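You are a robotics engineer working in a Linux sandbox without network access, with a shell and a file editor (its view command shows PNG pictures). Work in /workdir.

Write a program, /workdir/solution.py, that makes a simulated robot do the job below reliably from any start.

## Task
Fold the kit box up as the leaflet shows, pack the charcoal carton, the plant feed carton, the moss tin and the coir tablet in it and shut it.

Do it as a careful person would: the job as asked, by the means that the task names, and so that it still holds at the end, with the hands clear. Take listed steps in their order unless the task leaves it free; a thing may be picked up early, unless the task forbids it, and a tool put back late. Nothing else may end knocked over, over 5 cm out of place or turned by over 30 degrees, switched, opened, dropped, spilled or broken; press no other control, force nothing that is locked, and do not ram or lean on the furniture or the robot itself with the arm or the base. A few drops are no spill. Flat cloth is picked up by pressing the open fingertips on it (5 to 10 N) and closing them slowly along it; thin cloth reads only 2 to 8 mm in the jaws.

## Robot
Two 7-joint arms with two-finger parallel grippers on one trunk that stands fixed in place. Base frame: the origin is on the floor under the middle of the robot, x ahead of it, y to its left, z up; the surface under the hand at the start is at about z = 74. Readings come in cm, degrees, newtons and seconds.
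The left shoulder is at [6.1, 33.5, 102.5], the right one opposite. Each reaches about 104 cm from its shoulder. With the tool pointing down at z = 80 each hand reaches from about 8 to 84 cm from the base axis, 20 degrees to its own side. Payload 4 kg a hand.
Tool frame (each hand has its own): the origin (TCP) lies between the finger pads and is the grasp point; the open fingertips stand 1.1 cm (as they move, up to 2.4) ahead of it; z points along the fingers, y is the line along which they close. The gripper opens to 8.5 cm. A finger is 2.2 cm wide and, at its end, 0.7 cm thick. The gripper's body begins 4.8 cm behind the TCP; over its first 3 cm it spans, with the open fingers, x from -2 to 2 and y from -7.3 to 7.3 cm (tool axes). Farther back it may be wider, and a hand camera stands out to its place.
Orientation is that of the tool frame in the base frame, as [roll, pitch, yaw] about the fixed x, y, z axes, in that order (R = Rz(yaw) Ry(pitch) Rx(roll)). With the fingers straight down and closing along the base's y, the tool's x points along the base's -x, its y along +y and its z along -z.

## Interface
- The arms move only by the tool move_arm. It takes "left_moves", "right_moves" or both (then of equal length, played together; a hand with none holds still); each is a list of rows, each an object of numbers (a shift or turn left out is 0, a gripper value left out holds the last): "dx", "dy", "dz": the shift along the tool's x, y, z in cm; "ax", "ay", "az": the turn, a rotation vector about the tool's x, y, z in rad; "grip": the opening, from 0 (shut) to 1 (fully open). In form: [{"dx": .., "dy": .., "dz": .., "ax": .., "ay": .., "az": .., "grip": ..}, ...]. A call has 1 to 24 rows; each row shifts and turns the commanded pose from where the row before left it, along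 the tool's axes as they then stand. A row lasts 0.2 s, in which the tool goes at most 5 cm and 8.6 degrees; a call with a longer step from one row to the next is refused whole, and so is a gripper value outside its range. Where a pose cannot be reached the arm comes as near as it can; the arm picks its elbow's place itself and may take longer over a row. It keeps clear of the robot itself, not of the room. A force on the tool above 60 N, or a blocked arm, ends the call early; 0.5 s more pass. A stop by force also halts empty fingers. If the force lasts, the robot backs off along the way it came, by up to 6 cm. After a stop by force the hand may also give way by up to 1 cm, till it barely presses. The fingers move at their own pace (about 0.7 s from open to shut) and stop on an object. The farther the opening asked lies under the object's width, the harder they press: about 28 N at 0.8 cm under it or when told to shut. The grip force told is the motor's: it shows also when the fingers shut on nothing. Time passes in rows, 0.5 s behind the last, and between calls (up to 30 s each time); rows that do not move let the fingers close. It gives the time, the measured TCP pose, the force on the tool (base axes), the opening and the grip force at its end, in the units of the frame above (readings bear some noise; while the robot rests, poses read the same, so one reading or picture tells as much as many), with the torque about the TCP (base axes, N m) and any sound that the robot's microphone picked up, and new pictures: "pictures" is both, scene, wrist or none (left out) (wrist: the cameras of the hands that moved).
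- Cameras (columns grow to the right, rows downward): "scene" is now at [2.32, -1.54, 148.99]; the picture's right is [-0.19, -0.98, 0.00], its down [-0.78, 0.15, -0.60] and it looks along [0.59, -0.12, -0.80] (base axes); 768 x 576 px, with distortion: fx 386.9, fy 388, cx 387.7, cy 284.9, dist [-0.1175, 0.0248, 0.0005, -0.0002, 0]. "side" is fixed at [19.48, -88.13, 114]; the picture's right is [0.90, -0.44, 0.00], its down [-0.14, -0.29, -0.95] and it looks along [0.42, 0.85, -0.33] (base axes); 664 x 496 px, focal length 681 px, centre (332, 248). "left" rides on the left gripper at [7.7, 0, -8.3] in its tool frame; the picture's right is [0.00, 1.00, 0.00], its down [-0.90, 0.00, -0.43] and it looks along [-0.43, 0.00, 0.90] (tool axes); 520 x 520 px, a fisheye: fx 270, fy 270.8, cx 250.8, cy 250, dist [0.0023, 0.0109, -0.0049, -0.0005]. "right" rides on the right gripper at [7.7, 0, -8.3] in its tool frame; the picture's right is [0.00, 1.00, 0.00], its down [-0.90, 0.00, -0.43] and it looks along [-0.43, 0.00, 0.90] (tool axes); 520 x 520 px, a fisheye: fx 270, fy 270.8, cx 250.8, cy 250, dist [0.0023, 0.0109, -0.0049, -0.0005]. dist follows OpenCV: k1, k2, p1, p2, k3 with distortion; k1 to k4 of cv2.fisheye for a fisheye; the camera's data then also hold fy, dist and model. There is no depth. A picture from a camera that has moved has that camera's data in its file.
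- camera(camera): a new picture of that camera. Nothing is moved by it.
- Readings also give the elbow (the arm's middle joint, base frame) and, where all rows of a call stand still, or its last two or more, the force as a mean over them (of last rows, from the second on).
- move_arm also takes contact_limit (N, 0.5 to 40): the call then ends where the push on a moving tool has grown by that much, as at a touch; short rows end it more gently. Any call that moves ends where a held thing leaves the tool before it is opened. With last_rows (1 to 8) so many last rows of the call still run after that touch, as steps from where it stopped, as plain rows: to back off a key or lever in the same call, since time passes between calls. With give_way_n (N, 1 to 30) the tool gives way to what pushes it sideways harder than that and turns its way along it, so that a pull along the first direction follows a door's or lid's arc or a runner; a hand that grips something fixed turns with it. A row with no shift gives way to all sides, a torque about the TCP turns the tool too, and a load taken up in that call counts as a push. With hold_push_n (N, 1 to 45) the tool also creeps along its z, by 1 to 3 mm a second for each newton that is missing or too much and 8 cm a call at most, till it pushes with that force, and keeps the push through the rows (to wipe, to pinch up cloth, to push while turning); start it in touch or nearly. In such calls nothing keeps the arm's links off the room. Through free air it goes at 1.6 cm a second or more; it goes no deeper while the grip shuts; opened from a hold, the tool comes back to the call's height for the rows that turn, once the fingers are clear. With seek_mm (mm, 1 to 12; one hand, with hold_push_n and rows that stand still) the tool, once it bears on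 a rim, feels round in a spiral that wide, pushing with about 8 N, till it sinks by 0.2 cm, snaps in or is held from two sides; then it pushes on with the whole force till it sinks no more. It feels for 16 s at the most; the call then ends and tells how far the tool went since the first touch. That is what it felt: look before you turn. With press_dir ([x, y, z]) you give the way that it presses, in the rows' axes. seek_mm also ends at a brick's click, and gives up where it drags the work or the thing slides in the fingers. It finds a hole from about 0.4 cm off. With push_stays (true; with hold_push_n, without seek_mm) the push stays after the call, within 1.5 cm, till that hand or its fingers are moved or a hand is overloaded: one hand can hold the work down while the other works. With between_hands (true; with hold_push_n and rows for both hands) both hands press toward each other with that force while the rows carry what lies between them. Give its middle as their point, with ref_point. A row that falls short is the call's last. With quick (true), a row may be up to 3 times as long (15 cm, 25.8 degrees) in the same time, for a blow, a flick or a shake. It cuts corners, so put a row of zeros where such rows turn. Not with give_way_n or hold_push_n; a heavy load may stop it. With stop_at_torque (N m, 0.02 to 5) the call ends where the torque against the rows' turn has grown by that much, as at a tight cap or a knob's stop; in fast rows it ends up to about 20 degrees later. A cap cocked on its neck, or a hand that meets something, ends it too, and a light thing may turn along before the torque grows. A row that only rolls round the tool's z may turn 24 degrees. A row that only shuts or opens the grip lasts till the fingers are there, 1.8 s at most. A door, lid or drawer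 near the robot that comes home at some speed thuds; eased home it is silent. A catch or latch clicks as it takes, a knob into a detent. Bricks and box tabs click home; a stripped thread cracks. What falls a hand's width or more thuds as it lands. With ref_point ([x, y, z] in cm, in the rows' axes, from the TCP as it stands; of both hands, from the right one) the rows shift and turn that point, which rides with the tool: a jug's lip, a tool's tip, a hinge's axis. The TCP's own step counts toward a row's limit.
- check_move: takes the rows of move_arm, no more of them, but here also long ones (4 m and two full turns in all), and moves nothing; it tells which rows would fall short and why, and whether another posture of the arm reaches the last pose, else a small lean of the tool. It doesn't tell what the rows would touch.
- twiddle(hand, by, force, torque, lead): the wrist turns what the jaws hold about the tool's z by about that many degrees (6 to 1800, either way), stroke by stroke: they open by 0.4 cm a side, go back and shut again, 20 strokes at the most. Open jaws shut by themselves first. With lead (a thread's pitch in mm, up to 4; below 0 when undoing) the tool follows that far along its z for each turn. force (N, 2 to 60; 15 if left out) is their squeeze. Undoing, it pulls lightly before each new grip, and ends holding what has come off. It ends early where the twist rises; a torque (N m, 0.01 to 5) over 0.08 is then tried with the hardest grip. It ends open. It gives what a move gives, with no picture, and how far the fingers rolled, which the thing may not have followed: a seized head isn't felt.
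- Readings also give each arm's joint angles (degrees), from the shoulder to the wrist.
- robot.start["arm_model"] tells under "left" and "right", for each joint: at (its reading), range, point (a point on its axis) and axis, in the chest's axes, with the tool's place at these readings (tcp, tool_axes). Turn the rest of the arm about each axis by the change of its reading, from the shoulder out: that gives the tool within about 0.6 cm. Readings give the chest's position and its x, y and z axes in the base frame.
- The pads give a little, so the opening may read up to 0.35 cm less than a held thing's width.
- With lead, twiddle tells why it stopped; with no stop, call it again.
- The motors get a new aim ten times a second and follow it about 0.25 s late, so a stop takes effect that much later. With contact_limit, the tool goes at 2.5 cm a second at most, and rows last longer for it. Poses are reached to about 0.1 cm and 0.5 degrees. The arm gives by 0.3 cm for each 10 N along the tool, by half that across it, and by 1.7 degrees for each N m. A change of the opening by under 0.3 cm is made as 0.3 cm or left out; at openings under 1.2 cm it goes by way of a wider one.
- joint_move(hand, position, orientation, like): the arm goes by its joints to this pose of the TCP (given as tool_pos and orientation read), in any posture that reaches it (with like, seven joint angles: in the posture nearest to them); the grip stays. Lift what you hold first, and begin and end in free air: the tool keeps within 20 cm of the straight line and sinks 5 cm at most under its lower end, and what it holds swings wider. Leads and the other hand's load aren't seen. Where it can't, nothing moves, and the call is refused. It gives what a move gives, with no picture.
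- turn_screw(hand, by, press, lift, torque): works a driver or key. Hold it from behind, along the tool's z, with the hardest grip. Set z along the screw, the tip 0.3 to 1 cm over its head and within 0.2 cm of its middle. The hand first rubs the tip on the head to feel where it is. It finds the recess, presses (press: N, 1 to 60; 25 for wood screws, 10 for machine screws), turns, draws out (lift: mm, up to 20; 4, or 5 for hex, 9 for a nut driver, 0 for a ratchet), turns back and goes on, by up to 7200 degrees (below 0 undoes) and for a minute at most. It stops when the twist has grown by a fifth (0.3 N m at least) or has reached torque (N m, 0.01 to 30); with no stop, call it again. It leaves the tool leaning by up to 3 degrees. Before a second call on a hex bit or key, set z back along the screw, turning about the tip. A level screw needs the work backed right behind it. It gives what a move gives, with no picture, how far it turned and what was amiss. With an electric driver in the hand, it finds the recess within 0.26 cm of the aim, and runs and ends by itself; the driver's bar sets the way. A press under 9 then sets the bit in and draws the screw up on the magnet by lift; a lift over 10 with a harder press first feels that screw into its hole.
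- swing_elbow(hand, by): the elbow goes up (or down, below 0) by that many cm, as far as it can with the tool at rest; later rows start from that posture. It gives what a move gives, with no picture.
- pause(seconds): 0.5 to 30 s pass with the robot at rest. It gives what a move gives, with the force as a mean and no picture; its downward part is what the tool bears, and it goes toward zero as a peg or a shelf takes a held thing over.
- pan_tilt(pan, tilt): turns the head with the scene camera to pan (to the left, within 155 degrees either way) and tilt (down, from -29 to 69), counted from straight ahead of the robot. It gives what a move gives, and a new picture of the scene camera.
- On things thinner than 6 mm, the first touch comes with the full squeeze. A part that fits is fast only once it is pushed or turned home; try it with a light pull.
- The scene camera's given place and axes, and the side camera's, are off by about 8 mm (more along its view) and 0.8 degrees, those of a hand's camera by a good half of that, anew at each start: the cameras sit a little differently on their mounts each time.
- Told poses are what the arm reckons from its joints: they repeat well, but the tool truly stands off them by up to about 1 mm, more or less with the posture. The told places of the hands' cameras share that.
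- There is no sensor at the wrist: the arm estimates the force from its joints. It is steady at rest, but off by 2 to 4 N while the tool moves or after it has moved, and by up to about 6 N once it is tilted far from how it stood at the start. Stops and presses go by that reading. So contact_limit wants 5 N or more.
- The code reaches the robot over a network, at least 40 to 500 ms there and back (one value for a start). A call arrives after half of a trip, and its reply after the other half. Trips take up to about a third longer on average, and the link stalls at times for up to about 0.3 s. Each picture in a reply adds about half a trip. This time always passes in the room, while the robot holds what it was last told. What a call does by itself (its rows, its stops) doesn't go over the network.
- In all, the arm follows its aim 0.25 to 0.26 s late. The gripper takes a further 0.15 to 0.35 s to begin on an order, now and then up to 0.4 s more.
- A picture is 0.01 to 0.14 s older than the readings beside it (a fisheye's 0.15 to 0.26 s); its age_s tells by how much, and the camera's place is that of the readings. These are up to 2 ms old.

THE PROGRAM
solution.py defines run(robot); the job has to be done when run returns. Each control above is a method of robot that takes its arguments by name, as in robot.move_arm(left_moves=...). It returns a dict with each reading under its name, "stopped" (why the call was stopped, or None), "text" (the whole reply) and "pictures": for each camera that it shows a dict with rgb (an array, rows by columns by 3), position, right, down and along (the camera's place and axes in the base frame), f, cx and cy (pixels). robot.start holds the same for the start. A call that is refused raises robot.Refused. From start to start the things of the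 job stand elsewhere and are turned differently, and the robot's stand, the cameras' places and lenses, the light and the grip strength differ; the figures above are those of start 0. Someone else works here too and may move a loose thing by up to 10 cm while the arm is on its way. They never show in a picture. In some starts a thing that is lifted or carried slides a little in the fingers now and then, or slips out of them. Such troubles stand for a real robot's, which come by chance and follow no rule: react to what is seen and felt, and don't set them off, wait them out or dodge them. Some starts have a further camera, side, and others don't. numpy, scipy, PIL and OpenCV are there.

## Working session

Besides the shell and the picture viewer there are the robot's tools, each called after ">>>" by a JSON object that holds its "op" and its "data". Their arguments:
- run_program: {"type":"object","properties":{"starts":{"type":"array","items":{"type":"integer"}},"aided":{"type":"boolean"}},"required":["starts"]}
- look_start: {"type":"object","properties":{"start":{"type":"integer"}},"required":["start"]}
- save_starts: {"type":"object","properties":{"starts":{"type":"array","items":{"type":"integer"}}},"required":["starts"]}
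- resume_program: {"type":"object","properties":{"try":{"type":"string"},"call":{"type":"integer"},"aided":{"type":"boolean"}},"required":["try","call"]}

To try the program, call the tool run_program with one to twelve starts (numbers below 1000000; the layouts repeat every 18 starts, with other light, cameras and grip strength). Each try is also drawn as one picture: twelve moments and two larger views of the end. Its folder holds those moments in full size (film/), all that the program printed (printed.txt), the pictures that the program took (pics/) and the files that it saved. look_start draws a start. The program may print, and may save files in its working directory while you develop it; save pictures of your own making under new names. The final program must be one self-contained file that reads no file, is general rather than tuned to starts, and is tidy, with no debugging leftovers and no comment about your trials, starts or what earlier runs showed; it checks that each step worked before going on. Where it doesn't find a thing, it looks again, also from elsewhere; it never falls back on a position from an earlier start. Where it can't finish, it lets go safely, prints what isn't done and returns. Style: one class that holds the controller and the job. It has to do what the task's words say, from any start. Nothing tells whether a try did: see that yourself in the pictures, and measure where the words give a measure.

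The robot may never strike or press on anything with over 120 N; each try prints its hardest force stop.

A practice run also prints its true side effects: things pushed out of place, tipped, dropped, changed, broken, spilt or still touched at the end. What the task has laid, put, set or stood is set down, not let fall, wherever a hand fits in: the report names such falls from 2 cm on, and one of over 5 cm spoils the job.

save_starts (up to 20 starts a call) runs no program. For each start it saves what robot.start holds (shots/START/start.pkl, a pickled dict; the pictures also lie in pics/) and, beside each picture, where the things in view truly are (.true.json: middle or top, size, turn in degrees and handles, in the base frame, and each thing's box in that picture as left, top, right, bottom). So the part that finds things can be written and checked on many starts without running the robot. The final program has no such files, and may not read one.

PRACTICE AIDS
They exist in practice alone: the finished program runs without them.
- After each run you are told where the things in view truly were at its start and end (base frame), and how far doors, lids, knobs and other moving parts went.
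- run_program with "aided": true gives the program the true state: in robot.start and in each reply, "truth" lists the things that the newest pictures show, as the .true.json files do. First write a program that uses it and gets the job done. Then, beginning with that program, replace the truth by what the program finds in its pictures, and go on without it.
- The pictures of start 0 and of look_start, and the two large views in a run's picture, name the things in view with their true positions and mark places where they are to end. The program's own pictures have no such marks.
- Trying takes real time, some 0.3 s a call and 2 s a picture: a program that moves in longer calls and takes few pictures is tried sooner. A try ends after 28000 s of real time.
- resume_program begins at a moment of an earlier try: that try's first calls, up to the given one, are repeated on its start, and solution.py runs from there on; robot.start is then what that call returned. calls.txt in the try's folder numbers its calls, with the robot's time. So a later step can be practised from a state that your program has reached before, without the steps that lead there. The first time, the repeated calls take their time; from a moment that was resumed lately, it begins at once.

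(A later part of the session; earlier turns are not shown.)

```bash
cd /workdir && cat base.py && cat steps.py
```

```text
import numpy as np
from scipy.spatial.transform import Rotation as Rot
LOG=open('log.txt','w')
def say(*a): print(*a,file=LOG,flush=True)
UP=np.array([0,0,1.])
def unit(v):
    v=np.asarray(v,float); return v/np.linalg.norm(v)
def tip_ahead(w):
    return 1.1+np.sqrt(5.75**2-(3.7-(8.54-w)/2)**2)-4.4
def frame(x,z=(0,0,-1)):
    z=unit(z); x=np.asarray(x,float); x=unit(x-z*(x@z))
    return np.column_stack([x,np.cross(z,x),z])
def rot(axis,deg):
    return Rot.from_rotvec(unit(axis)*np.radians(deg)).as_matrix()
def split(R,h):
    z=R[:,2]; ax=np.cross(-UP,z); n=np.linalg.norm(ax)
    t=ax/n*np.arctan2(n,-z[2]) if n>1e-9 else np.zeros(3)
    x=Rot.from_rotvec(-t).apply(R[:,0]); lo=140 if h=='left' else -135
    return np.array([*np.degrees(t[:2]),(np.degrees(np.arctan2(x[1],x[0]))-lo)%360+lo])
def join(v):
    return Rot.from_rotvec(np.radians([v[0],v[1],0])).as_matrix()@rot(UP,v[2])@np.diag([1.,-1,-1])
class Dev:
    def __init__(s,robot):
        s.robot=robot; s.r=robot.start; s.cmd={}; s.grip={}; s.T={}
        for h in ('left','right'):
            s.sync(h); s.grip[h]=min(1,s.r[h+'_grip_width']/8.5)
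        s.note()
    def note(s):
        for t in s.r.get('truth') or []: s.T[t['name']]=t
    def meas(s,h):
        return np.array(s.r[h+'_tool_pos']),Rot.from_euler('xyz',s.r[h+'_orientation'],degrees=True).as_matrix()
    def sync(s,h): s.cmd[h]=s.meas(h)
    def setbox(s):
        T=s.T; b=T['kit box']; a=np.radians(b['yaw']); s.o=np.array(b['centre'][:2]+[74.0]); s.B=rot(UP,b['yaw'])
    def W(s,p): return s.o+s.B@np.asarray(p,float)
    def L(s,p): return s.B.T@(np.asarray(p,float)-s.o)
    def at(s,p,R,w=0,pt=(0,0,0)):
        R=s.B@R
        return s.W(p)-R@(np.array([0,0,tip_ahead(w)])+pt),R
    def low(s,p,R,w=0):
        h=abs(R[2,0])*1.1+abs(R[2,1])*(w/2+0.7)
        return s.at(np.array(p,float)+[0,0,h],R,w)
    def move(s,left=None,right=None,gl=None,gr=None,step=4.5,turn=8,tag='',pictures='none',**kw):
        way={h:(w if isinstance(w,list) else [w]) for h,w in (('left',left),('right',right)) if w is not None}
        for h,g in (('left',gl),('right',gr)):
            if g is not None:
                s.grip[h]=min(1,g/8.5); way.setdefault(h,[s.cmd[h]])
        n=max(len(w) for w in way.values())
        rows={h:[] for h in way}
        for i in range(n):
            goal={h:w[min(i,len(w)-1)] for h,w in way.items()}
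            A={h:split(s.cmd[h][1],h) for h in way}; Z={h:split(goal[h][1],h) for h in way}
            k=int(max(max(np.linalg.norm(goal[h][0]-s.cmd[h][0])/step,np.linalg.norm(Z[h]-A[h])/turn) for h in way))+1
            for h in way:
                p,R=s.cmd[h]; d=(goal[h][0]-p)/k
                for j in range(k):
                    Q=join(A[h]+(Z[h]-A[h])*(j+1)/k); a=Rot.from_matrix(R.T@Q).as_rotvec()
                    e=R.T@d; rows[h].append(dict(dx=e[0],dy=e[1],dz=e[2],ax=a[0],ay=a[1],az=a[2],grip=s.grip[h])); R=Q
                s.cmd[h]=goal[h]
        N=len(rows[h])
        for i in range(0,N,24):
            s.r=s.robot.move_arm(**{h+'_moves':rows[h][i:i+24] for h in way},pictures=pictures if i+24>=N else 'none',**kw)
            if s.r['stopped'] or 'out of reach' in s.r['text']: break
        s.note(); s.log(tag,way,pictures!='none')
        if 'out of reach' in s.r['text']:
            say(s.r['left_joint angles'],s.r['right_joint angles']); raise RuntimeError('reach')
        if s.r['stopped']:
            for h in way: s.sync(h)
        return s.r['stopped']
    def log(s,tag,hands,ang=False):
        r=s.r; t=f"{r['time']:.0f}s {tag}:"
        for h in ('left','right'):
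            p,R=s.meas(h); w=r[h+'_grip_width']; f=s.B.T@np.array(r[h+'_ft_force'])
            if h in hands:
                e=np.linalg.norm(p-s.cmd[h][0]); ea=np.degrees(Rot.from_matrix(R.T@s.cmd[h][1]).magnitude())
                t+=f" {h[0].upper()} {np.round(s.L(p+R[:,2]*tip_ahead(w)),2).tolist()} w{w:.1f} e{e:.2f}/{ea:.0f}"
            t+=f" F{h[0]}{np.round(f).astype(int).tolist()}"
        if r['stopped']: t+=' STOP '+str(r['stopped'])[:400]
        for l in r['text'].split('\n'):
            k=l.split(':')[0]
            if k not in s.robot.start['text'] and 'joints allow' not in k and 'mean force' not in k and 'still pressing' not in k and l!=r['stopped']: t+=' | '+l[:200]
        say(t)
        if ang: s.angles()
    def angles(s):
        tr=s.r.get('truth') or []
        short=lambda n:''.join(w[0] for w in n.split()[2:]).upper() if n!='kit box lid' else 'LID'
        say('      ',' '.join(f"{short(t['name'])}={t['now']:.0f}" for t in sorted(tr,key=lambda t:t['name']) if 'now' in t),*[f"box {np.round(s.L(t['centre']),1).tolist()} y{t['yaw']} t{t['tilt']}" for t in tr if t['name']=='kit box'])
    def hold(s,h,n=30,rows=6):
        p,R=s.cmd[h]; a=np.array([6.1,33.5 if h=='left' else -33.5,0])-p; a[2]=0
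        s.move(**{h:[s.cmd[h]]*rows},hold_push_n=n,push_stays=True,press_dir=(R.T@unit(0.35*unit(a)-UP)).tolist(),tag='hold')
        s.sync(h)
    def go(s,h,way,w=None,**kw):
        if w is not None: kw['g'+h[0]]=w
        return s.move(**{h:way},**kw)
    def tip(s,h):
        p,R=s.meas(h); return s.L(p+R[:,2]*tip_ahead(s.r[h+'_grip_width']))
    def F(s,h): return s.B.T@np.array(s.r[h+'_ft_force'])
    def pad(s,R,w,side):
        return np.array([0,np.sign(R[:,1]@side)*w/2,0])
    def point(s,h,pt):
        p,R=s.meas(h); return s.L(p+R@(np.array([0,0,tip_ahead(s.r[h+'_grip_width'])])+pt))
    def edger(s,hinge,out,R0,w=5):
        hinge=np.array([*hinge,0.]); out=np.array([*out,0.])
        R=rot(np.cross(UP,out),5)@R0; pt=s.pad(R,w,out)
        f=lambda r,z: s.at(hinge+out*r+z*UP,R,w,pt)
        def m(h):
            p=s.point(h,pt)-hinge; return p@out,p[2]
        return f,m,out
    def crack(s,h,f,m,out,L,top=34,N=15):
        s.go(h,[f(L+1,8),f(L+1,1)],w=5,tag='pre'); s.sync(h)
        z=-0.25
        s.go(h,[f(L+0.7,z)]*2,tag='low')
        if m(h)[1]<-0.12:
            z+=0.02-m(h)[1]; s.go(h,[f(L+0.7,z)]*2,tag='low')
        pre=0.8
        for k in range(3):
            s.go(h,[f(L-pre,z)]*3,step=0.6,tag='edge')
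            n=s.F(h)@out
            if n>N-2: break
            pre+=min(0.6,(N-n)/13)
        s.go(h,[f((L-pre)*np.cos(a),z+(L-pre*0.7)*np.sin(a)) for a in np.radians(np.linspace(4,top+4,10))],tag='crack',pictures='scene')
        r,z=m(h)
        s.go(h,[f(r+0.5,z),f(L+1.3,z),f(L+1.3,0.3)],tag='off',pictures='scene')
    def swing(s,h,f,m,L,a0):
        z0=L*np.sin(np.radians(a0))
        way=[f(L*np.cos(a)-0.4,0.3+max(0,L*np.sin(a)-z0-0.2)) for a in np.radians(np.arange(a0,61,7.5))]
        s.go(h,way+[f(1,L-1.55),f(0,L-1.35)],tag='swing')
    def over(s,h,f,m,a0,a1,rho=3.7,wait=0):
        def arc(a):
            a=np.radians(a); return rho*np.cos(a)+0.135*np.sin(a),0.14+rho*np.sin(a)-0.135*np.cos(a)
        s.go(h,[f(*arc(a)) for a in np.linspace(a0,a1,int((a1-a0)/10)+2)],tag='over')
        c=a1
        for k in range(4):
            r,z=m(h); now=np.degrees(np.arctan2(z-0.14,r))%360+np.degrees(0.135/rho)
            if now>a1-1.5: break
            c+=min(12,1.5*(a1-now)); p=np.array(arc(a1)); n=np.array([-np.sin(np.radians(a1)),np.cos(np.radians(a1))])
            s.go(h,[f(*(p+n*np.radians(c-a1)*rho))]*2,tag=f'over {a1} {now:.0f}',pictures='scene')
        say('   finger',round(now))
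        s.wait(wait)
        s.go(h,[f(*arc(a)) for a in np.linspace(a1,45,int((a1-45)/12)+2)],tag='back',pictures='scene')
    def wait(s,t):
        while t>0: s.r=s.robot.pause(seconds=min(t,30)); t-=30
    def plane(s,hinge,out,R0):
        hinge=np.array([*hinge,0.]); out=np.array([*out,0.])
        def f(r,z,tilt=5,w=5,finger=1):
            R=rot(np.cross(UP,out),tilt)@R0
            return s.at(hinge+out*r+z*UP,R,w,s.pad(R,w,out)*finger)
        return f
    def pin(s,h,u,v,lean=30,n=38):
        H=rot([1,0,0],lean if h=='right' else -lean)@frame([1,0,0])
        s.go(h,[s.low([u,v,9],H),s.low([u,v,0.4],H)],w=0,tag='pin'); s.hold(h,n)
    def unpin(s,h,to):
        p,R=s.cmd[h]; s.go(h,(p+7*UP,R),tag='unpin'); s.sync(h); s.go(h,to)
    def jaw(s,h,w,**kw): s.go(h,s.cmd[h],w=w,tag=kw.pop('tag','jaw'),**kw)
    def ear(s,h,su,sv,top=147,rho=4.3,z=3.0,wait=6):
        E=lambda a:np.array([-su*np.sin(np.radians(a)),sv*np.cos(np.radians(a)),0])
        mid=rot(UP,325 if h=='left' else 35)[:,0]; k=np.sign(mid@s.B@E(top/2))
        def f(a,z=z,w=0.6,u=8.2): return s.at(np.array([su*u,sv*8.31,z])+rho*E(a),frame(k*E(a)),w)
        s.go(h,f(-12,7.5,5),w=5,tag='ear pre'); s.sync(h)
        s.go(h,f(-12,z,5),tag='ear down'); s.go(h,[f(0)]*4,w=0.6,tag='fork',pictures='scene')
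        s.go(h,[f(a) for a in np.linspace(0,top,21)],tag='ear',pictures='scene'); s.wait(wait)
        s.go(h,[f(a) for a in np.linspace(top,85,10)],tag='ear back')
        s.go(h,[f(85,z,2)]*3+[f(85,7.5,2)],w=2,tag='ear off',pictures='scene')
    def push(s,h,way,n,dirn,**kw):
        s.go(h,way,hold_push_n=n,press_dir=(s.cmd[h][1].T@s.B@unit(dirn)).tolist(),**kw)
    def sidelift(s,h,su,sv,edge,rho,N=10,top=40):
        out=np.array([su,0,0.]); w=5; R0=frame([0,sv,0])
        def f(r,a=0,z=-0.15):
            R=rot([sv,0,0],0.35*a)@rot([0,su,0],5+a/8)@R0; b=np.radians(a)
            return s.at([su*r,sv*(8.65+rho*np.cos(b)),z+rho*np.sin(b)],R,w,s.pad(R,w,out))
        s.go(h,f(edge+1,0,8),w=w,tag='pre');s.go(h,f(edge+1,0,1),tag='pre'); s.sync(h)
        r=edge+0.7
        s.go(h,[f(r)]*2,tag='low')
        s.push(h,[f(r)]*9,N,-out,tag='edge')
        for A in (np.linspace(2,21,10),np.linspace(23,top,9)):
            s.push(h,[f(r,a) for a in A],N,-out,tag='lift',pictures='scene')
        s.go(h,[f(r,top)]*6+[f(r,top-12),f(r,top-20),f(r+3,top-20)],tag='off',pictures='scene'); s.sync(h)
        p,R=s.cmd[h]; s.go(h,(p+6*UP,R),tag='up')
def sides(d,top):
    P0=frame([0,1,0]); w=5
    d.move(left=d.low([8,10,20],P0),gl=w,gr=0,tag='pre');d.move(left=d.low([12,4,10],P0))
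    d.pin('right',0,-4)
    for sg in (1,-1):
        f,m,out=d.edger((8.14*sg,4),(sg,0),P0)
        d.crack('left',f,m,out,5.16)
        d.swing('left',f,m,5.16,12)
        d.over('left',f,m,60,top,wait=6)
        d.go('left',f(3,9))
def swap(d,h,u,v,**kw):
    o='left' if h=='right' else 'right'
    d.go(h,d.at([0,14 if h=='left' else -14,12],frame([1,0,0])),w=0)
    d.unpin(o,d.at([0,14 if o=='left' else -14,12],frame([1,0,0])))
    d.setbox(); d.pin(h,u,v,**kw)
def ears(d,top):
    swap(d,'left',0,2)
    for su in (-1,1): d.ear('right',su,-1,top)
    swap(d,'right',0,-3,lean=25)
    for su in (1,-1): d.ear('left',su,1,top)
def front(d,rho):
    swap(d,'left',0,-0.5)
    h='right'; R0=frame([1,0,0]); L=10.8
    g=d.plane((-1,-8.65),(0,-1),R0)
    P=lambda r,a:(r*np.cos(np.radians(a)),0.14+r*np.sin(np.radians(a)))
    d.sidelift(h,-1,-1,7.8,9.4); d.setbox()
    d.go(h,[g(L+1.5,10,35)]); d.sync(h)
    d.go(h,[g(L+1.5,0.6,35),g(L-0.6,0.6,35)]+[g(*P(L-min(1.8,0.6+a/25),a),35) for a in range(10,100,10)],tag='raise',pictures='scene')
    d.wait(2)
    d.go(h,[g(*P(L-1.8,a),35) for a in range(80,40,-15)]+[g(L+3,5,45)],tag='release',pictures='scene'); d.sync(h)
    def B(b,rho=3.3):
        e=lambda a:np.array([np.cos(np.radians(a)),np.sin(np.radians(a))])
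        return np.array([0,5.26])+0.68*e(90+b/2)+rho*e(90+b)+0.135*e(b)
    d.go(h,[g(L-1,7,45,5.5,-1)]+[g(*P(5.8+rho,a),45,5.5,-1) for a in range(46,91,11)],w=5.5,tag='B up',pictures='scene')
    d.go(h,[g(*B(b,rho+(3.3-rho)*b/90),45,5.5,-1) for b in range(0,91,10)],tag='B over',pictures='scene')
    A=np.array([0.2,1.96])
    for b in (105,120,135,150,165,180):
        k=B(b)-A; w=np.linalg.norm(k)
        for _ in range(2):
            if not d.go(h,g(*A,np.degrees(np.arctan2(k[1],-k[0])),w,1),w=w,tag=f'V {b}',pictures='scene'): break
    d.go(h,[d.cmd[h]]*4,w=0,tag='squeeze',pictures='both')
    d.wait(2)
    d.go(h,[d.cmd[h]]*4,w=3,tag='open',pictures='scene')
    p,R=d.cmd[h]; d.go(h,(p+8*UP,R),tag='up',pictures='both')
def E(a): return np.array([0,np.cos(np.radians(a)),np.sin(np.radians(a))])
U=np.array([1.,0,0])
def lidpt(phi,alpha,s): return np.array([0,8.65,0.14])+5.12*E(phi)+s*E(alpha)
def turned(d,pose,pt,axis,deg):
    Q=rot(d.B@axis,deg); c=d.W(pt); return c+Q@(pose[0]-c),Q@pose[1]
def wingpose(d,su,phi,a,w=0.2,s=11.7,rho=2.9):
    k=su*U*np.cos(np.radians(a))+E(phi+90)*np.sin(np.radians(a))
    return d.at(lidpt(phi,phi,s)+su*7.68*U+rho*k,frame(k,-E(phi)),w)
def flappose(d,phi,alpha,a,w=0.2,rho=1.6):
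    return d.at(lidpt(phi,alpha,16.27)+rho*E(alpha+a),frame(U,-E(alpha+a)),w)
def lid(d,wing=100,flap=120):
    R0=frame([1,0,0]); f=lambda z,w:d.at([0,-8.31,z],R0,w)
    d.go('right',f(9,3.5),w=3.5); d.sync('right'); d.go('right',f(1.3,3.5)); d.go('right',[f(1.3,0.9)]*4,w=0,tag='pinch')
    d.unpin('left',d.at([-4,16,24],R0))
    T=22; tilt=lambda p,t: turned(d,p,[0,-8.78,0],U,t)
    d.move(left=tilt(wingpose(d,-1,0,0,5,s=20),T),gl=5,tag='L pre')
    d.go('right',[tilt(f(1.3,0.9),t) for t in np.linspace(0,T,7)],tag='tilt',pictures='both')
    d.sync('left'); d.go('left',[tilt(wingpose(d,-1,0,0,5,s=s),T) for s in (20,17,14,11.7)],tag='in')
    d.go('left',[tilt(wingpose(d,-1,0,0),T)]*4,w=0,tag='pinch wing',pictures='both')
    ts=np.linspace(T,0,9)
    d.move(left=[tilt(wingpose(d,-1,T-t,0),t) for t in ts],right=[tilt(f(1.3,0.9),t) for t in ts[:-1]]+[f(0.9,0.9)],tag='untilt',pictures='scene')
    d.go('left',[wingpose(d,-1,p,0) for p in np.linspace(T,91,15)],tag='raise',pictures='scene')
    d.wait(3)
    d.go('left',[wingpose(d,-1,p,0) for p in np.linspace(91,54,7)],tag='lower',pictures='scene')
    for su in (-1,1):
        if su>0:
            d.go('left',[wingpose(d,su,54,0,4,s=23)],w=4); d.sync('left')
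            d.go('left',[wingpose(d,su,54,0,4,s=s) for s in (18,14,11.7)],tag='in',pictures='scene')
            d.go('left',[wingpose(d,su,54,0)]*4,w=0,tag='pinch wing',pictures='scene')
        d.go('left',[wingpose(d,su,54,a) for a in np.linspace(0,wing,16)],tag='wing',pictures='scene'); d.wait(3)
        d.go('left',[wingpose(d,su,54,a) for a in np.linspace(wing,wing*0.57,7)],tag='wing back',pictures='scene')
        d.go('left',[wingpose(d,su,54,wing*0.57,2.5,s=s) for s in (11.7,11.7,11.7,15,19,24)],w=2.5,tag='wing off',pictures='scene')
    d.go('left',flappose(d,54,54,0,4,8),w=4); d.sync('left')
    d.go('left',[flappose(d,54,54,0,4,r) for r in (5,1.6)]); d.go('left',[flappose(d,54,54,0)]*4,w=0,tag='pinch flap',pictures='scene')
    d.go('right',[f(1.3,3)]*3+[f(9,3),d.at([0,-25,15],R0)],w=3,tag='R off',pictures='scene')
    P=lambda t,w=0.2,r=1.6:flappose(d,54-10*t,54-18*t,flap*t,w,r)
    d.go('left',[P(t) for t in np.linspace(0,1,17)],tag='flap',pictures='scene'); d.wait(4)
    Q=lambda t,w=0.2,r=1.6:flappose(d,44+10*t,36+18*t,flap*(1-0.42*t),w,r)
    d.go('left',[Q(t) for t in np.linspace(0,1,8)],tag='flap back',pictures='scene')
    d.go('left',[Q(1,2.5,r) for r in (1.6,1.6,1.6,5,9)],w=2.5,tag='flap off',pictures='both')
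def wing2(d,su,ph,wing):
    d.go('left',[wingpose(d,su,ph,0,5,s=23)],w=5); d.sync('left')
    d.go('left',[wingpose(d,su,ph,0,5,s=s) for s in (18,14,11.7)],tag='in')
    d.go('left',[wingpose(d,su,ph,0)]*4,w=0,tag='pinch wing')
    d.go('left',[wingpose(d,su,ph,a) for a in np.linspace(0,wing,int(wing/7))],tag='wing',pictures='scene'); d.wait(3)
    d.go('left',[wingpose(d,su,ph,a) for a in np.linspace(wing,wing*0.57,8)],tag='wing back')
    d.go('left',[wingpose(d,su,ph,wing*0.57,2.5,s=s) for s in (11.7,11.7,11.7,15,19,24)],w=2.5,tag='wing off',pictures='scene')
def flapfold(d,ph,flap):
    R0=frame([1,0,0]); f=lambda z,w:d.at([0,-8.31,z],R0,w)
    d.go('left',flappose(d,ph,ph,0,5,8),w=5); d.sync('left')
    d.go('left',[flappose(d,ph,ph,0,5,r) for r in (5,1.6)]); d.go('left',[flappose(d,ph,ph,0)]*4,w=0,tag='pinch flap')
    d.go('right',[f(1.3,3)]*3+[f(9,3),d.at([0,-25,15],R0)],w=3,tag='R off')
    P=lambda t,w=0.2,r=1.6:flappose(d,ph-5*t,ph-10*t,flap*t,w,r)
    d.go('left',[P(t) for t in np.linspace(0,1,17)],tag='flap',pictures='scene'); d.wait(4)
    Q=lambda t,w=0.2,r=1.6:flappose(d,ph-5+5*t,ph-10+10*t,flap*(1-0.42*t),w,r)
    d.go('left',[Q(t) for t in np.linspace(0,1,8)],tag='flap back')
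    d.go('left',[Q(1,2.5,r) for r in (1.6,1.6,1.6,5,9)],w=2.5,tag='flap off',pictures='both')
def shut(d,ph):
    R0=frame([1,0,0]); d.setbox()
    H=lambda lean:rot(U,lean)@R0
    d.go('right',[d.low([0,-7.8,12],H(45)),d.low([0,-7.8,5.6],H(45))],w=0,tag='R top'); d.hold('right',22)
    g=d.plane((0,8.65),(0,1),R0)
    def B(phi,rho,w=3.6,e=20):
        p=rho*E(phi)+E(phi-90)*(0.135+0.7*np.cos(np.radians(phi-e)))
        return g(p[1],p[2]+0.14,90-e,w,-1)
    d.go('left',[g(28,24,50,3.6,-1),B(ph-6,26)],w=3.6); d.sync('left')
    d.go('left',[B(ph-6,22),B(ph-5,19)]+[B(a,r) for a,r in ((40,18),(48,16),(55,13.5),(62,11),(70,8.5),(78,7.5),(86,7.3),(93,7.3))],tag='push up',pictures='scene')
    A=np.array([0.05,3.9])
    def cup(al,s,**kw):
        k=(lidpt(90,al,s)+0.135*E(al-90))[1:]-[8.65,0]-A; w=np.linalg.norm(k)
        for _ in range(2):
            if not d.go('left',g(*A,np.degrees(np.arctan2(k[1],-k[0])),w,1),w=w,tag=f'cup {al}',pictures='scene',**kw): break
    cup(118,2.6); cup(128,4.5); cup(138,6); cup(148,7)
    d.go('right',[d.low([0,-10,6.6],H(45)),d.low([0,-13,7],H(60))],tag='R out'); d.sync('right')
    cup(160,7.3)
    def Fp(al,a):
        p=lidpt(90,al,16.27)+3.7*E(al+a)+0.135*E(al+a-90)+[0,-0.35,-0.6]
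        return d.at(p,H(60))
    d.go('right',[Fp(160,a) for a in (55,70,80,90,100,108)],tag='flap in',pictures='both')
    cup(168,7.3); cup(172,7.3)
    d.go('right',[d.low([0,-12,8],H(60)),d.low([0,-9,13],H(45)),d.low([0,-5,11],H(30))],tag='R over',pictures='both'); d.sync('right')
    d.go('right',[d.low([0,-5,z],H(30)) for z in (9,8,7,6.3,5.7,5.2,4.8,4.8)],tag='press',pictures='both')
    d.wait(3)
    d.go('left',[g(2.5,6.5,30,8.3,1),g(8,14,30,8.3,1)],tag='L off',pictures='scene')
    d.go('right',d.low([0,-8,14],H(30)),tag='R off',pictures='both')
    for i in range(2): d.wait(6); d.go('right',d.cmd['right'],pictures='scene')
def crease(d,h,hinge,out,R0,a1,rho=3.4,wait=5,a0=50):
    hinge=np.array([*hinge,0.]); out=np.array([*out,0.]); pt=np.array([0,-0.7*np.sign(R0[:,1]@out),0])
    f=lambda r,z:d.at(hinge+out*r+z*UP,R0,0,pt)
    def arc(a):
        a=np.radians(a); return rho*np.cos(a)+0.135*np.sin(a),0.14+rho*np.sin(a)-0.135*np.cos(a)
    d.go(h,[f(4.6,8)],w=0); d.sync(h)
    d.go(h,[f(4.6,2.6),f(2,3.0)]+[f(*arc(a)) for a in np.linspace(80,a1,9)],tag='crease')
    c=0
    for k in range(5):
        q=d.point(h,pt)-hinge; now=np.degrees(np.arctan2(q[2]-0.14,q@out))%360+np.degrees(0.135/rho)
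        if now>a1-1.5: break
        c+=min(14,1.4*(a1-now)); p=np.array(arc(a1)); n=np.array([-np.sin(np.radians(a1)),np.cos(np.radians(a1))])
        d.go(h,[f(*(p+n*np.radians(c)*rho))]*2,tag=f'over {a1} {now:.0f}')
    d.wait(wait); d.go(h,d.cmd[h],tag=f'finger {now:.0f}',pictures='both')
    d.go(h,[f(*arc(a)) for a in np.linspace(a1,80,8)]+[f(2,8)],tag='back',pictures='scene')
def overfold(d,wing,flap):
    R0=frame([1,0,0]); H=rot(U,33)@R0
    d.go('left',d.at([0,38,22],frame([0,1,0])),w=0)
    d.go('right',[d.low([0,5,14],H),d.low([0,15,9],H)],w=0); d.sync('right')
    d.go('right',[d.low(np.array([0,8.65,0.3])+9.6*E(a),H) for a in (42,34,26,18,10,1)],step=1.5,tag='lid down',pictures='both'); d.hold('right',32)
    for su in (-1,1): crease(d,'left',(su*7.68,25),(su,0),frame([0,1,0]),wing)
    crease(d,'left',(0,30.05),(0,1),frame([-1,0,0]),flap)
    d.go('left',d.at([0,40,22],frame([-1,0,0])))
    d.go('right',[d.low(np.array([0,8.65,0.3])+9.6*E(a),H) for a in (1,8,16,24,32,40,50)]+[d.low([0,5,14],H)],step=1.5,tag='lid up',pictures='both'); d.sync('right')
def shut2(d,ph):
    R0=frame([1,0,0]); d.setbox()
    H=lambda lean:rot(U,lean)@R0
    d.go('right',[d.low([0,-7.8,12],H(50)),d.low([0,-7.8,5.6],H(50))],w=0,tag='R top'); d.hold('right',22)
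    g=d.plane((0,8.65),(0,1),R0)
    def B(phi,rho,w=3.6,e=20):
        p=rho*E(phi)+E(phi-90)*(0.135+0.7*np.cos(np.radians(phi-e)))
        return g(p[1],p[2]+0.14,90-e,w,-1)
    d.go('left',[g(28,24,50,3.6,-1),B(ph-6,26)],w=3.6); d.sync('left')
    d.go('left',[B(ph-6,22),B(ph-5,19)]+[B(a,r) for a,r in ((40,18),(48,16),(55,13.5),(62,11),(70,8.5),(78,7.5),(86,7.3),(93,7.3))],tag='push up',pictures='scene')
    A=np.array([0.05,3.7])
    def cup(al,s,**kw):
        k=(lidpt(90,al,s)+0.135*E(al-90))[1:]-[8.65,0]-A; w=np.linalg.norm(k)
        for _ in range(2):
            if not d.go('left',g(*A,np.degrees(np.arctan2(k[1],-k[0])),w,1),w=w,tag=f'cup {al}',pictures='scene',**kw): break
    cup(118,2.6); cup(128,4.5); cup(138,6); cup(148,7); cup(158,7.3); cup(166,7.3); cup(174,7.5); cup(182,7.7)
    d.go('right',[d.low([0,-10,8],H(45)),d.low([0,-5,11],H(30))],tag='R over',pictures='both'); d.sync('right')
    d.go('right',[d.low([0,-5,z],H(30)) for z in (9,8,7,6.3,5.7,5.2,4.8,4.8)],tag='press',pictures='both')
    d.wait(3)
    d.go('left',[g(2.5,6.5,30,8.3,1),g(8,14,30,8.3,1)],tag='L off',pictures='scene')
    d.go('right',[d.low([0,-5,z],H(30)) for z in (5.4,6,6.5,7)],tag='R off',pictures='scene')
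    d.go('right',d.low([0,-8,14],H(30)),tag='R off',pictures='both')
    for i in range(2): d.wait(6); d.go('right',d.cmd['right'],pictures='scene')
def lidup(d):
    H=rot(U,33)@frame([1,0,0])
    d.go('left',d.at([0,40,22],frame([1,0,0])))
    d.go('right',[d.low(np.array([0,8.65,0.3])+9.6*E(a),H) for a in (1,8,16,24,32,40,50)]+[d.low([0,5,14],H)],step=1.5,tag='lid up',pictures='both'); d.sync('right')
def shut3(d,ph):
    R0=frame([1,0,0]); d.setbox()
    H=lambda lean:rot(U,lean)@R0
    d.go('right',[d.low([0,-7.8,12],H(55)),d.low([0,-7.8,5.6],H(55))],w=0,tag='R top'); d.hold('right',15)
    g=d.plane((0,8.65),(0,1),R0)
    def B(phi,rho,w=3.6,e=20):
        p=rho*E(phi)+E(phi-90)*(0.135+0.7*np.cos(np.radians(phi-e)))
        return g(p[1],p[2]+0.14,90-e,w,-1)
    d.go('left',[g(28,24,50,3.6,-1),B(ph-6,26)],w=3.6); d.sync('left')
    d.go('left',[B(ph-6,22),B(ph-5,19)]+[B(a,r) for a,r in ((40,18),(48,16),(55,13.5),(62,11),(70,8.5),(78,7.5),(86,7.3),(93,7.3))],tag='push up')
    def C(al,s,back=0.05):
        A=np.array([back,3.7]); k=(lidpt(90,al,s)+0.135*E(al-90))[1:]-[8.65,0]-A; w=np.linalg.norm(k)
        return g(*A,np.degrees(np.arctan2(k[1],-k[0])),w,1),w
    def cup(*a,**kw):
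        p,w=C(*a)
        for _ in range(2):
            if not d.go('left',p,w=w,tag=f'cup {a}',**kw): break
    cup(118,2.6); cup(128,4.5); cup(138,6); cup(148,7); cup(160,7.3,0.3,pictures='scene')
    Q=lambda v,z:d.at([0,v-0.35,z-0.6],H(60))
    d.go('right',[d.low([0,-8.2,6.1],H(55)),Q(-10,7),Q(-12.5,7.5)],step=0.8,tag='R out',pictures='both'); d.sync('right')
    d.go('right',[Q(-12,10),Q(-9.3,10.1),Q(-8,9.6),Q(-7,9.2),Q(-5.9,8.9)],step=0.8,tag='flap in',pictures='both')
    p,w=C(169,7.3,0.2)
    d.move(left=p,right=Q(-6.7,6.9),step=0.6,tag='tuck',pictures='both')
    p,w=C(175,7.3,0.1)
    d.move(left=p,right=Q(-7,6.9),step=0.6,tag='tuck',pictures='both')
    d.go('right',[Q(-10,7.5),d.low([0,-9,11],H(45)),d.low([0,-5,10],H(30))],tag='R over',pictures='both'); d.sync('right')
    d.go('right',[d.low([0,-5,z],H(30)) for z in (9,8,7,6.3,5.7,5.2,5.0,5.0)],tag='press',pictures='both')
    d.wait(8)
    d.go('left',[g(1.5,5.5,30,8.3,1),g(8,14,30,8.3,1)],tag='L off',pictures='scene')
    d.go('right',[d.low([0,-5,z],H(30)) for z in (5.4,6,6.5,7)],tag='R off',pictures='scene')
    d.go('right',d.low([0,-8,14],H(30)),tag='R off',pictures='both')
    for i in range(3): d.wait(8); d.go('right',d.cmd['right'],pictures='scene')
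```

```bash
cd /workdir && cat tmp/voff.py && cat e6.py
```

```text
import sys,json,pickle,time,glob,os,re,numpy as np,cv2
from PIL import Image
os.chdir('/workdir'); os.system('cat src/[a-z]_*.py > job.py')
exec(open('job.py').read())
_d=open('src/dev.py').read().replace("open('log.txt', 'w')","sys.stdout"); exec(_d)
class FR:
    def __init__(s,r): s.start=r
def loadlook(f):
    r=pickle.load(open(f,'rb'))
    for p in r['pictures'].values():
        if p['rgb'].ndim<3: p['rgb']=cv2.imdecode(p['rgb'],1)
    return r
def shot(i):
    r=pickle.load(open(f'shots/{i}/start.pkl','rb')); T={}
    for n in ('scene','left','right','side'):
        for t in json.load(open(f'shots/{i}/pics/000_{n}.true.json'))['things']: T[t['name']]=t
    r['truth']=list(T.values()); return r
def views_of(j,r):
    j.reply=r; return [j.view(n,p) for n,p in r['pictures'].items() if n in j.mount]
def overlay(j,v,slabs,layer='card',reach=0.4,scale=1):
    im=np.clip(v['colour'],0,255).astype(np.uint8).copy(); im[v['clear']<0.5]//=3; im[v['clear']<0.5,2]+=50
    im=cv2.resize(im,None,fx=scale,fy=scale,interpolation=cv2.INTER_CUBIC)
    idx,face,n,e,ok=j.match_edges(v,slabs,layer,reach); P,_,h=j.stacked(slabs); px=j.project(v,P[idx]+face*h[idx])
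    for p,q,o in zip(px,e,ok):
        cv2.circle(im,tuple(int(a) for a in np.round((p+.5)*scale-.5)),1,(255,0,0) if o else (0,0,255),-1)
        if o: im[int(np.clip(round((q[1]+.5)*scale-.5),0,im.shape[0]-1)),int(np.clip(round((q[0]+.5)*scale-.5),0,im.shape[1]-1))]=(0,255,0)
    return im
def sheet(ims,k=3,name='tmp/v.png',size=None):
    if size: ims=[cv2.resize(a,(int(a.shape[1]*size/a.shape[0]),size),interpolation=cv2.INTER_AREA) for a in ims]
    h=max(a.shape[0] for a in ims); w=max(a.shape[1] for a in ims); o=np.zeros((h*((len(ims)+k-1)//k),w*min(k,len(ims)),3),np.uint8)
    for i,a in enumerate(ims): o[h*(i//k):h*(i//k)+a.shape[0],w*(i%k):w*(i%k)+a.shape[1]]=a
    Image.fromarray(o).save(name)
POSE={'x':3,'y':3,'yaw':8}
def run(robot):
    j=start_job(robot); t=truth_of(robot.start); j.box.update({k:t[k] for k in ('x','y','yaw')})
    j.opening={h:0.0 for h in HANDS}
    L=j.to_base([0,14,0]); R=np.array([t['x'],t['y']-22])
    for k in (90,0):
        j.move({'left':[j.over('left',L,np.sign(j.roll['left'])*k)],'right':[j.over('right',R,np.sign(j.roll['right'])*k)]},pace=4.5)
        j.photograph()
    for it in range(2):
        t=truth_of(j.reply); j.box.update({k:t[k] for k in ('x','y','yaw')})
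        a=dict(j.box)
        if it==0: goal=np.array([a['x']+2,a['y']+5,0]); su=1 if a['yaw']>=0 else -1
        else: goal=np.array([a['x']-1,a['y']+6,0])
        HR=rot(U,25)@frame(U); HL=rot(U,-15)@frame(U)
        def P(s,z):
            j.box.update({k:a[k]+s*(g-a[k]) for k,g in zip(('x','y','yaw'),goal)})
            return j.touching(np.array([10.8*su,11,z]),HL),j.touching(np.array([-10.8*su,-11,z]),HR)
        def M(ps,**kw): j.move({'left':[p[0] for p in ps],'right':[p[1] for p in ps]},**kw)
        M([P(0,8)],pace=4.5); j.settle('left'); j.settle('right'); M([P(0,1),P(0,-0.4)])
        M([P(s,-0.4) for s in np.linspace(0,1,16)]); M([P(1,4)])
        j.move({'left':[j.over('left',j.to_base([0,16,0]),0)],'right':[j.over('right',j.to_base([0,-14,0]),0)]},pace=4.5)
        j.photograph(); say('wanted',goal)
```

```bash
cd /workdir && ls runs && ls runs/023_start27 | head -30 && cat e1.py e2.py e3.py e4.py e5.py | head -150
```

```text
002_start13
003_start13
004_start13
005_start13
006_start13
007_start13
008_start13
009_start13
010_start13
011_start13
012_start13
013_start13
014_start9
015_start9
016_start17
016_start9
017_start9
018_start9
019_start9
020_start9
021_start17
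021_start27
021_start45
021_start9
022_start27
023_start27
024_start27
025_start27
026_start27
027_start27
028_start11
028_start15
028_start16
028_start8
029_start26
029_start29
029_start33
029_start34
calls.txt
film
film.png
log.txt
pics
printed.txt
solution.py
def run(robot):
    d=Dev(robot); d.setbox()
    H=rot([1,0,0],30)@frame([-1,0,0])
    P0=frame([0,1,0]); w=5
    d.move(left=d.low([8,10,20],P0),gl=w,gr=0,tag='pre');d.move(left=d.low([12,4,10],P0))
    d.move(right=[d.low([0,-4,8],H),d.low([0,-4,0.3],H)],tag='pre')
    d.hold('right',35)
    for sg in (1,-1):
        f,m,out=d.edger((8.14*sg,4),(sg,0),P0)
        d.crack('left',f,m,out,5.16)
        d.swing('left',f,m,5.16,12)
        for a,wait in ((120,0),(120,25),(145,0),(170,0)) if sg>0 else ((155,0),(155,0),(165,0)):
            d.over('left',f,m,60,a,wait=wait)
        d.go('left',f(3,8))
        d.go('left',d.at([0,12,10],P0,w),tag='up')
    robot.pause(seconds=20)
    d.go('left',d.at([-8,12,12],P0),tag='later',pictures='both')
def run(robot):
    d=Dev(robot); d.setbox()
    H=rot([1,0,0],30)@frame([-1,0,0])
    P0=frame([0,1,0]); w=5
    d.move(left=d.low([8,10,20],P0),gl=w,gr=0,tag='pre');d.move(left=d.low([12,4,10],P0))
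    d.move(right=[d.low([0,-4,8],H),d.low([0,-4,0.3],H)],tag='pre')
    d.hold('right',35)
    for sg in (1,-1):
        f,m,out=d.edger((8.14*sg,4),(sg,0),P0)
        d.crack('left',f,m,out,5.16)
        d.swing('left',f,m,5.16,12)
        for a,wait in ((143,10),(143,20),(143,30),(143,60),(143,120)) if sg>0 else ((143,0),(143,0),(143,0),(143,90)):
            d.over('left',f,m,60,a,wait=wait)
        d.go('left',f(3,8))
        d.go('left',d.at([0,12,10],P0,w),tag='up')
    d.go('left',d.at([-8,12,12],P0),tag='later',pictures='scene')
def run(robot):
    d=Dev(robot); d.setbox()
    rng=np.random.default_rng(int(robot.start['pictures']['scene']['f']*100))
    top=int(rng.integers(148,157)); rho=round(rng.uniform(2.2,3.3),1); say('PARAM',top,rho)
    sides(d,top); ears(d,147); front(d,rho)
def run(robot):
    d=Dev(robot); d.setbox(); d.o[1]-=1.2; d.angles(); lidup(d); shut3(d,30)
def run(robot):
    d=Dev(robot); d.setbox()
    yaw=d.T['kit box']['yaw']; o0=d.o.copy()
    two=yaw>40 or yaw<-26
    say('two',two,yaw,o0)
    def pose(t): d.o=o0+t*np.array([2,4,0]); d.B=rot(UP,yaw*(1-t))
    def shots():
        d.r=robot.move_arm(left_moves=[{}],right_moves=[{}],pictures='both'); d.note(); say(d.T['kit box']['centre'],d.T['kit box']['yaw'])
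    # calibration-like looks
    for pl,pr in ((180,180),(315,90),(450,0)):
        L=(d.W([0,17,22]),frame(rot(UP,pl)[:,0])); R=(d.W([0,-20,22]),frame(rot(UP,pr)[:,0]))
        R[0][1]=min(R[0][1],-3); R[0][0]=min(R[0][0],62); L[0][1]=max(L[0][1],R[0][1]+34)
        d.move(left=L,right=R,gl=0,gr=0); shots()
    if two:
        HR=rot([1,0,0],30)@frame([1,0,0]); HL=frame([0,1,0])
        def P(t,z): pose(t); return d.low([2,16,z],HL),d.low([0,-6,z],HR)
        for z in (8,1,-0.35): d.move(*P(0,z),tag=f'z{z}')
        W=[P(t,-0.35) for t in np.linspace(0,1,16)]
        d.move(left=[w[0] for w in W],right=[w[1] for w in W],tag='drag')
        d.move(*P(1,-0.35),tag='end')
        d.move(*P(1,12),tag='up')
    else:
        HL=frame([0,1,0])
        def P(t,z): pose(t); return d.at([0,0,z],HL,8.4)
        d.move(right=(np.array([45,-30,100.]),frame([1,0,0])))
        for z in (8,1,-0.35): d.go('left',P(0,z),w=8.4,tag=f'z{z}')
        d.go('left',[P(t,-0.35) for t in np.linspace(0,1,16)],tag='drag')
        d.go('left',P(1,12),tag='up')
    shots()
    say('wanted',d.o)
```

```bash
cd /workdir && for r in 020 021 022 023; do echo == $r; ls runs/${r}_*/; done; cat runs/023_start27/log.txt | cut -c1-220 | tail -60
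```

```text
== 020
calls.txt
film
film.png
log.txt
pics
printed.txt
solution.py
== 021
runs/021_start17/:
calls.txt
film
film.png
log.txt
pics
printed.txt
solution.py

runs/021_start27/:
calls.txt
film
film.png
log.txt
pics
printed.txt
solution.py

runs/021_start45/:
calls.txt
film
film.png
log.txt
pics
printed.txt
solution.py

runs/021_start9/:
calls.txt
film
film.png
log.txt
pics
printed.txt
solution.py
== 022
calls.txt
film
film.png
log.txt
pics
printed.txt
solution.py
== 023
calls.txt
film
film.png
log.txt
pics
printed.txt
solution.py
       BW=0 FW=90 IW=102 LBE=85 LS=90 LID=-0 RBE=84 RFE=90 RS=90 WT=77 box [0.0, 0.0, 0.1] y0.0 t0
265s above: Fl[2, -2, 40] R [-1.02, -8.29, 6.95] w0.0 e0.11/0 Fr[1, -1, 2]
266s down: Fl[2, -2, 40] R [-1.04, -8.27, 5.64] w0.0 e0.11/0 Fr[1, -1, 2]
       BW=0 FW=90 IW=102 LBE=85 LS=90 LID=-0 RBE=84 RFE=90 RS=90 WT=77 box [0.0, 0.0, 0.1] y0.0 t0
268s press 5: Fl[2, -2, 39] R [-1.03, -8.25, 5.45] w0.0 e0.26/0 Fr[-1, -2, 5] | heard: click, click
       BW=0 FW=90 IW=98 LBE=85 LS=90 LID=-0 RBE=84 RFE=90 RS=90 WT=81 box [0.0, 0.0, 0.1] y0.0 t0
['heard: click, click']
270s press 10: Fl[2, -2, 39] R [-1.05, -8.17, 5.43] w0.0 e0.08/0 Fr[-2, -2, 9]
       BW=0 FW=90 IW=98 LBE=85 LS=90 LID=-0 RBE=84 RFE=90 RS=90 WT=81 box [0.0, 0.0, 0.1] y0.0 t0
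[]
273s press 16: Fl[2, -2, 39] R [-1.05, -8.15, 5.4] w0.0 e0.03/0 Fr[-4, -3, 16]
       BW=0 FW=90 IW=97 LBE=85 LS=90 LID=-0 RBE=84 RFE=90 RS=90 WT=82 box [0.0, 0.0, 0.1] y0.0 t0
[]
275s press 24: Fl[2, -2, 39] R [-1.04, -8.11, 5.35] w0.0 e0.06/0 Fr[-5, -5, 24]
       BW=0 FW=90 IW=90 LBE=85 LS=90 LID=-0 RBE=84 RFE=90 RS=90 WT=89 box [0.0, 0.0, 0.1] y0.0 t0
[]
277s press 34: Fl[2, -2, 39] R [-1.03, -8.09, 5.31] w0.0 e0.05/0 Fr[-8, -8, 34]
       BW=0 FW=91 IW=86 LBE=85 LS=90 LID=-0 RBE=84 RFE=90 RS=90 WT=94 box [0.0, 0.0, 0.1] y0.0 t0
[]
time: 276.6
left_tool_pos: [47.28, 15.03, 76.38]
left_orientation: [149.2, -1.0, -1.2]
left_ft_force: [2.3, -1.8, 38.8]
left_mean force: [2.55, -1.86, 38.7]
left_still pressing with: 38
left_moment: [-0.48, -0.29, 0.31]
left_grip_width: 0.0
left_gripper_force: 17.9
left_joint angles: [-15.2, 49.1, -26.1, 112.7, -30.8, 22.6, 27.7]
left_elbow: [36.29, 41.82, 130.32]
right_tool_pos: [46.26, 6.0, 81.73]
right_orientation: [-179.7, -0.3, 0.0]
right_ft_force: [-7.8, -7.9, 33.7]
right_mean force: [-7.54, -7.59, 32.55]
right_moment: [-0.14, 0.29, 0.23]
right_grip_width: 0.0
right_gripper_force: 14.0
right_joint angles: [52.5, 47.1, 15.5, 80.2, -14.0, 54.2, -33.5]
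right_elbow: [25.3, -8.81, 131.01]
right joints allow a turn about the tool's z of: [170.0, -260.0]
chest position: [-0.12, -0.03, 102.48]
chest axes: [[1.0, 0.0, 0.0012], [0.0, 1.0, 0.0005], [-0.0012, -0.0005, 1.0]]
head pan, tilt: [11.0, 58.1]
['stopped', 'text', 'time', 'left_tool_pos', 'left_orientation', 'left_ft_force', 'left_mean force', 'left_still pressing with', 'left_moment', 'left_grip_width', 'left_gripper_force', 'left_joint angles', 'left_elbow', 
278s up: Fl[2, -2, 40] R [-0.98, -8.23, 11.32] w0.0 e1.99/0 Fr[-1, 1, 0]
       BW=0 FW=90 IW=86 LBE=85 LS=90 LID=-0 RBE=84 RFE=90 RS=90 WT=93 box [0.0, 0.1, 0.1] y0.0 t0
283s : Fl[2, -2, 40] R [-1.0, -8.24, 11.33] w0.0 e1.99/0 Fr[-1, 1, 1]
       BW=0 FW=90 IW=86 LBE=85 LS=90 LID=-0 RBE=84 RFE=90 RS=90 WT=93 box [0.0, 0.1, 0.1] y0.0 t0
```

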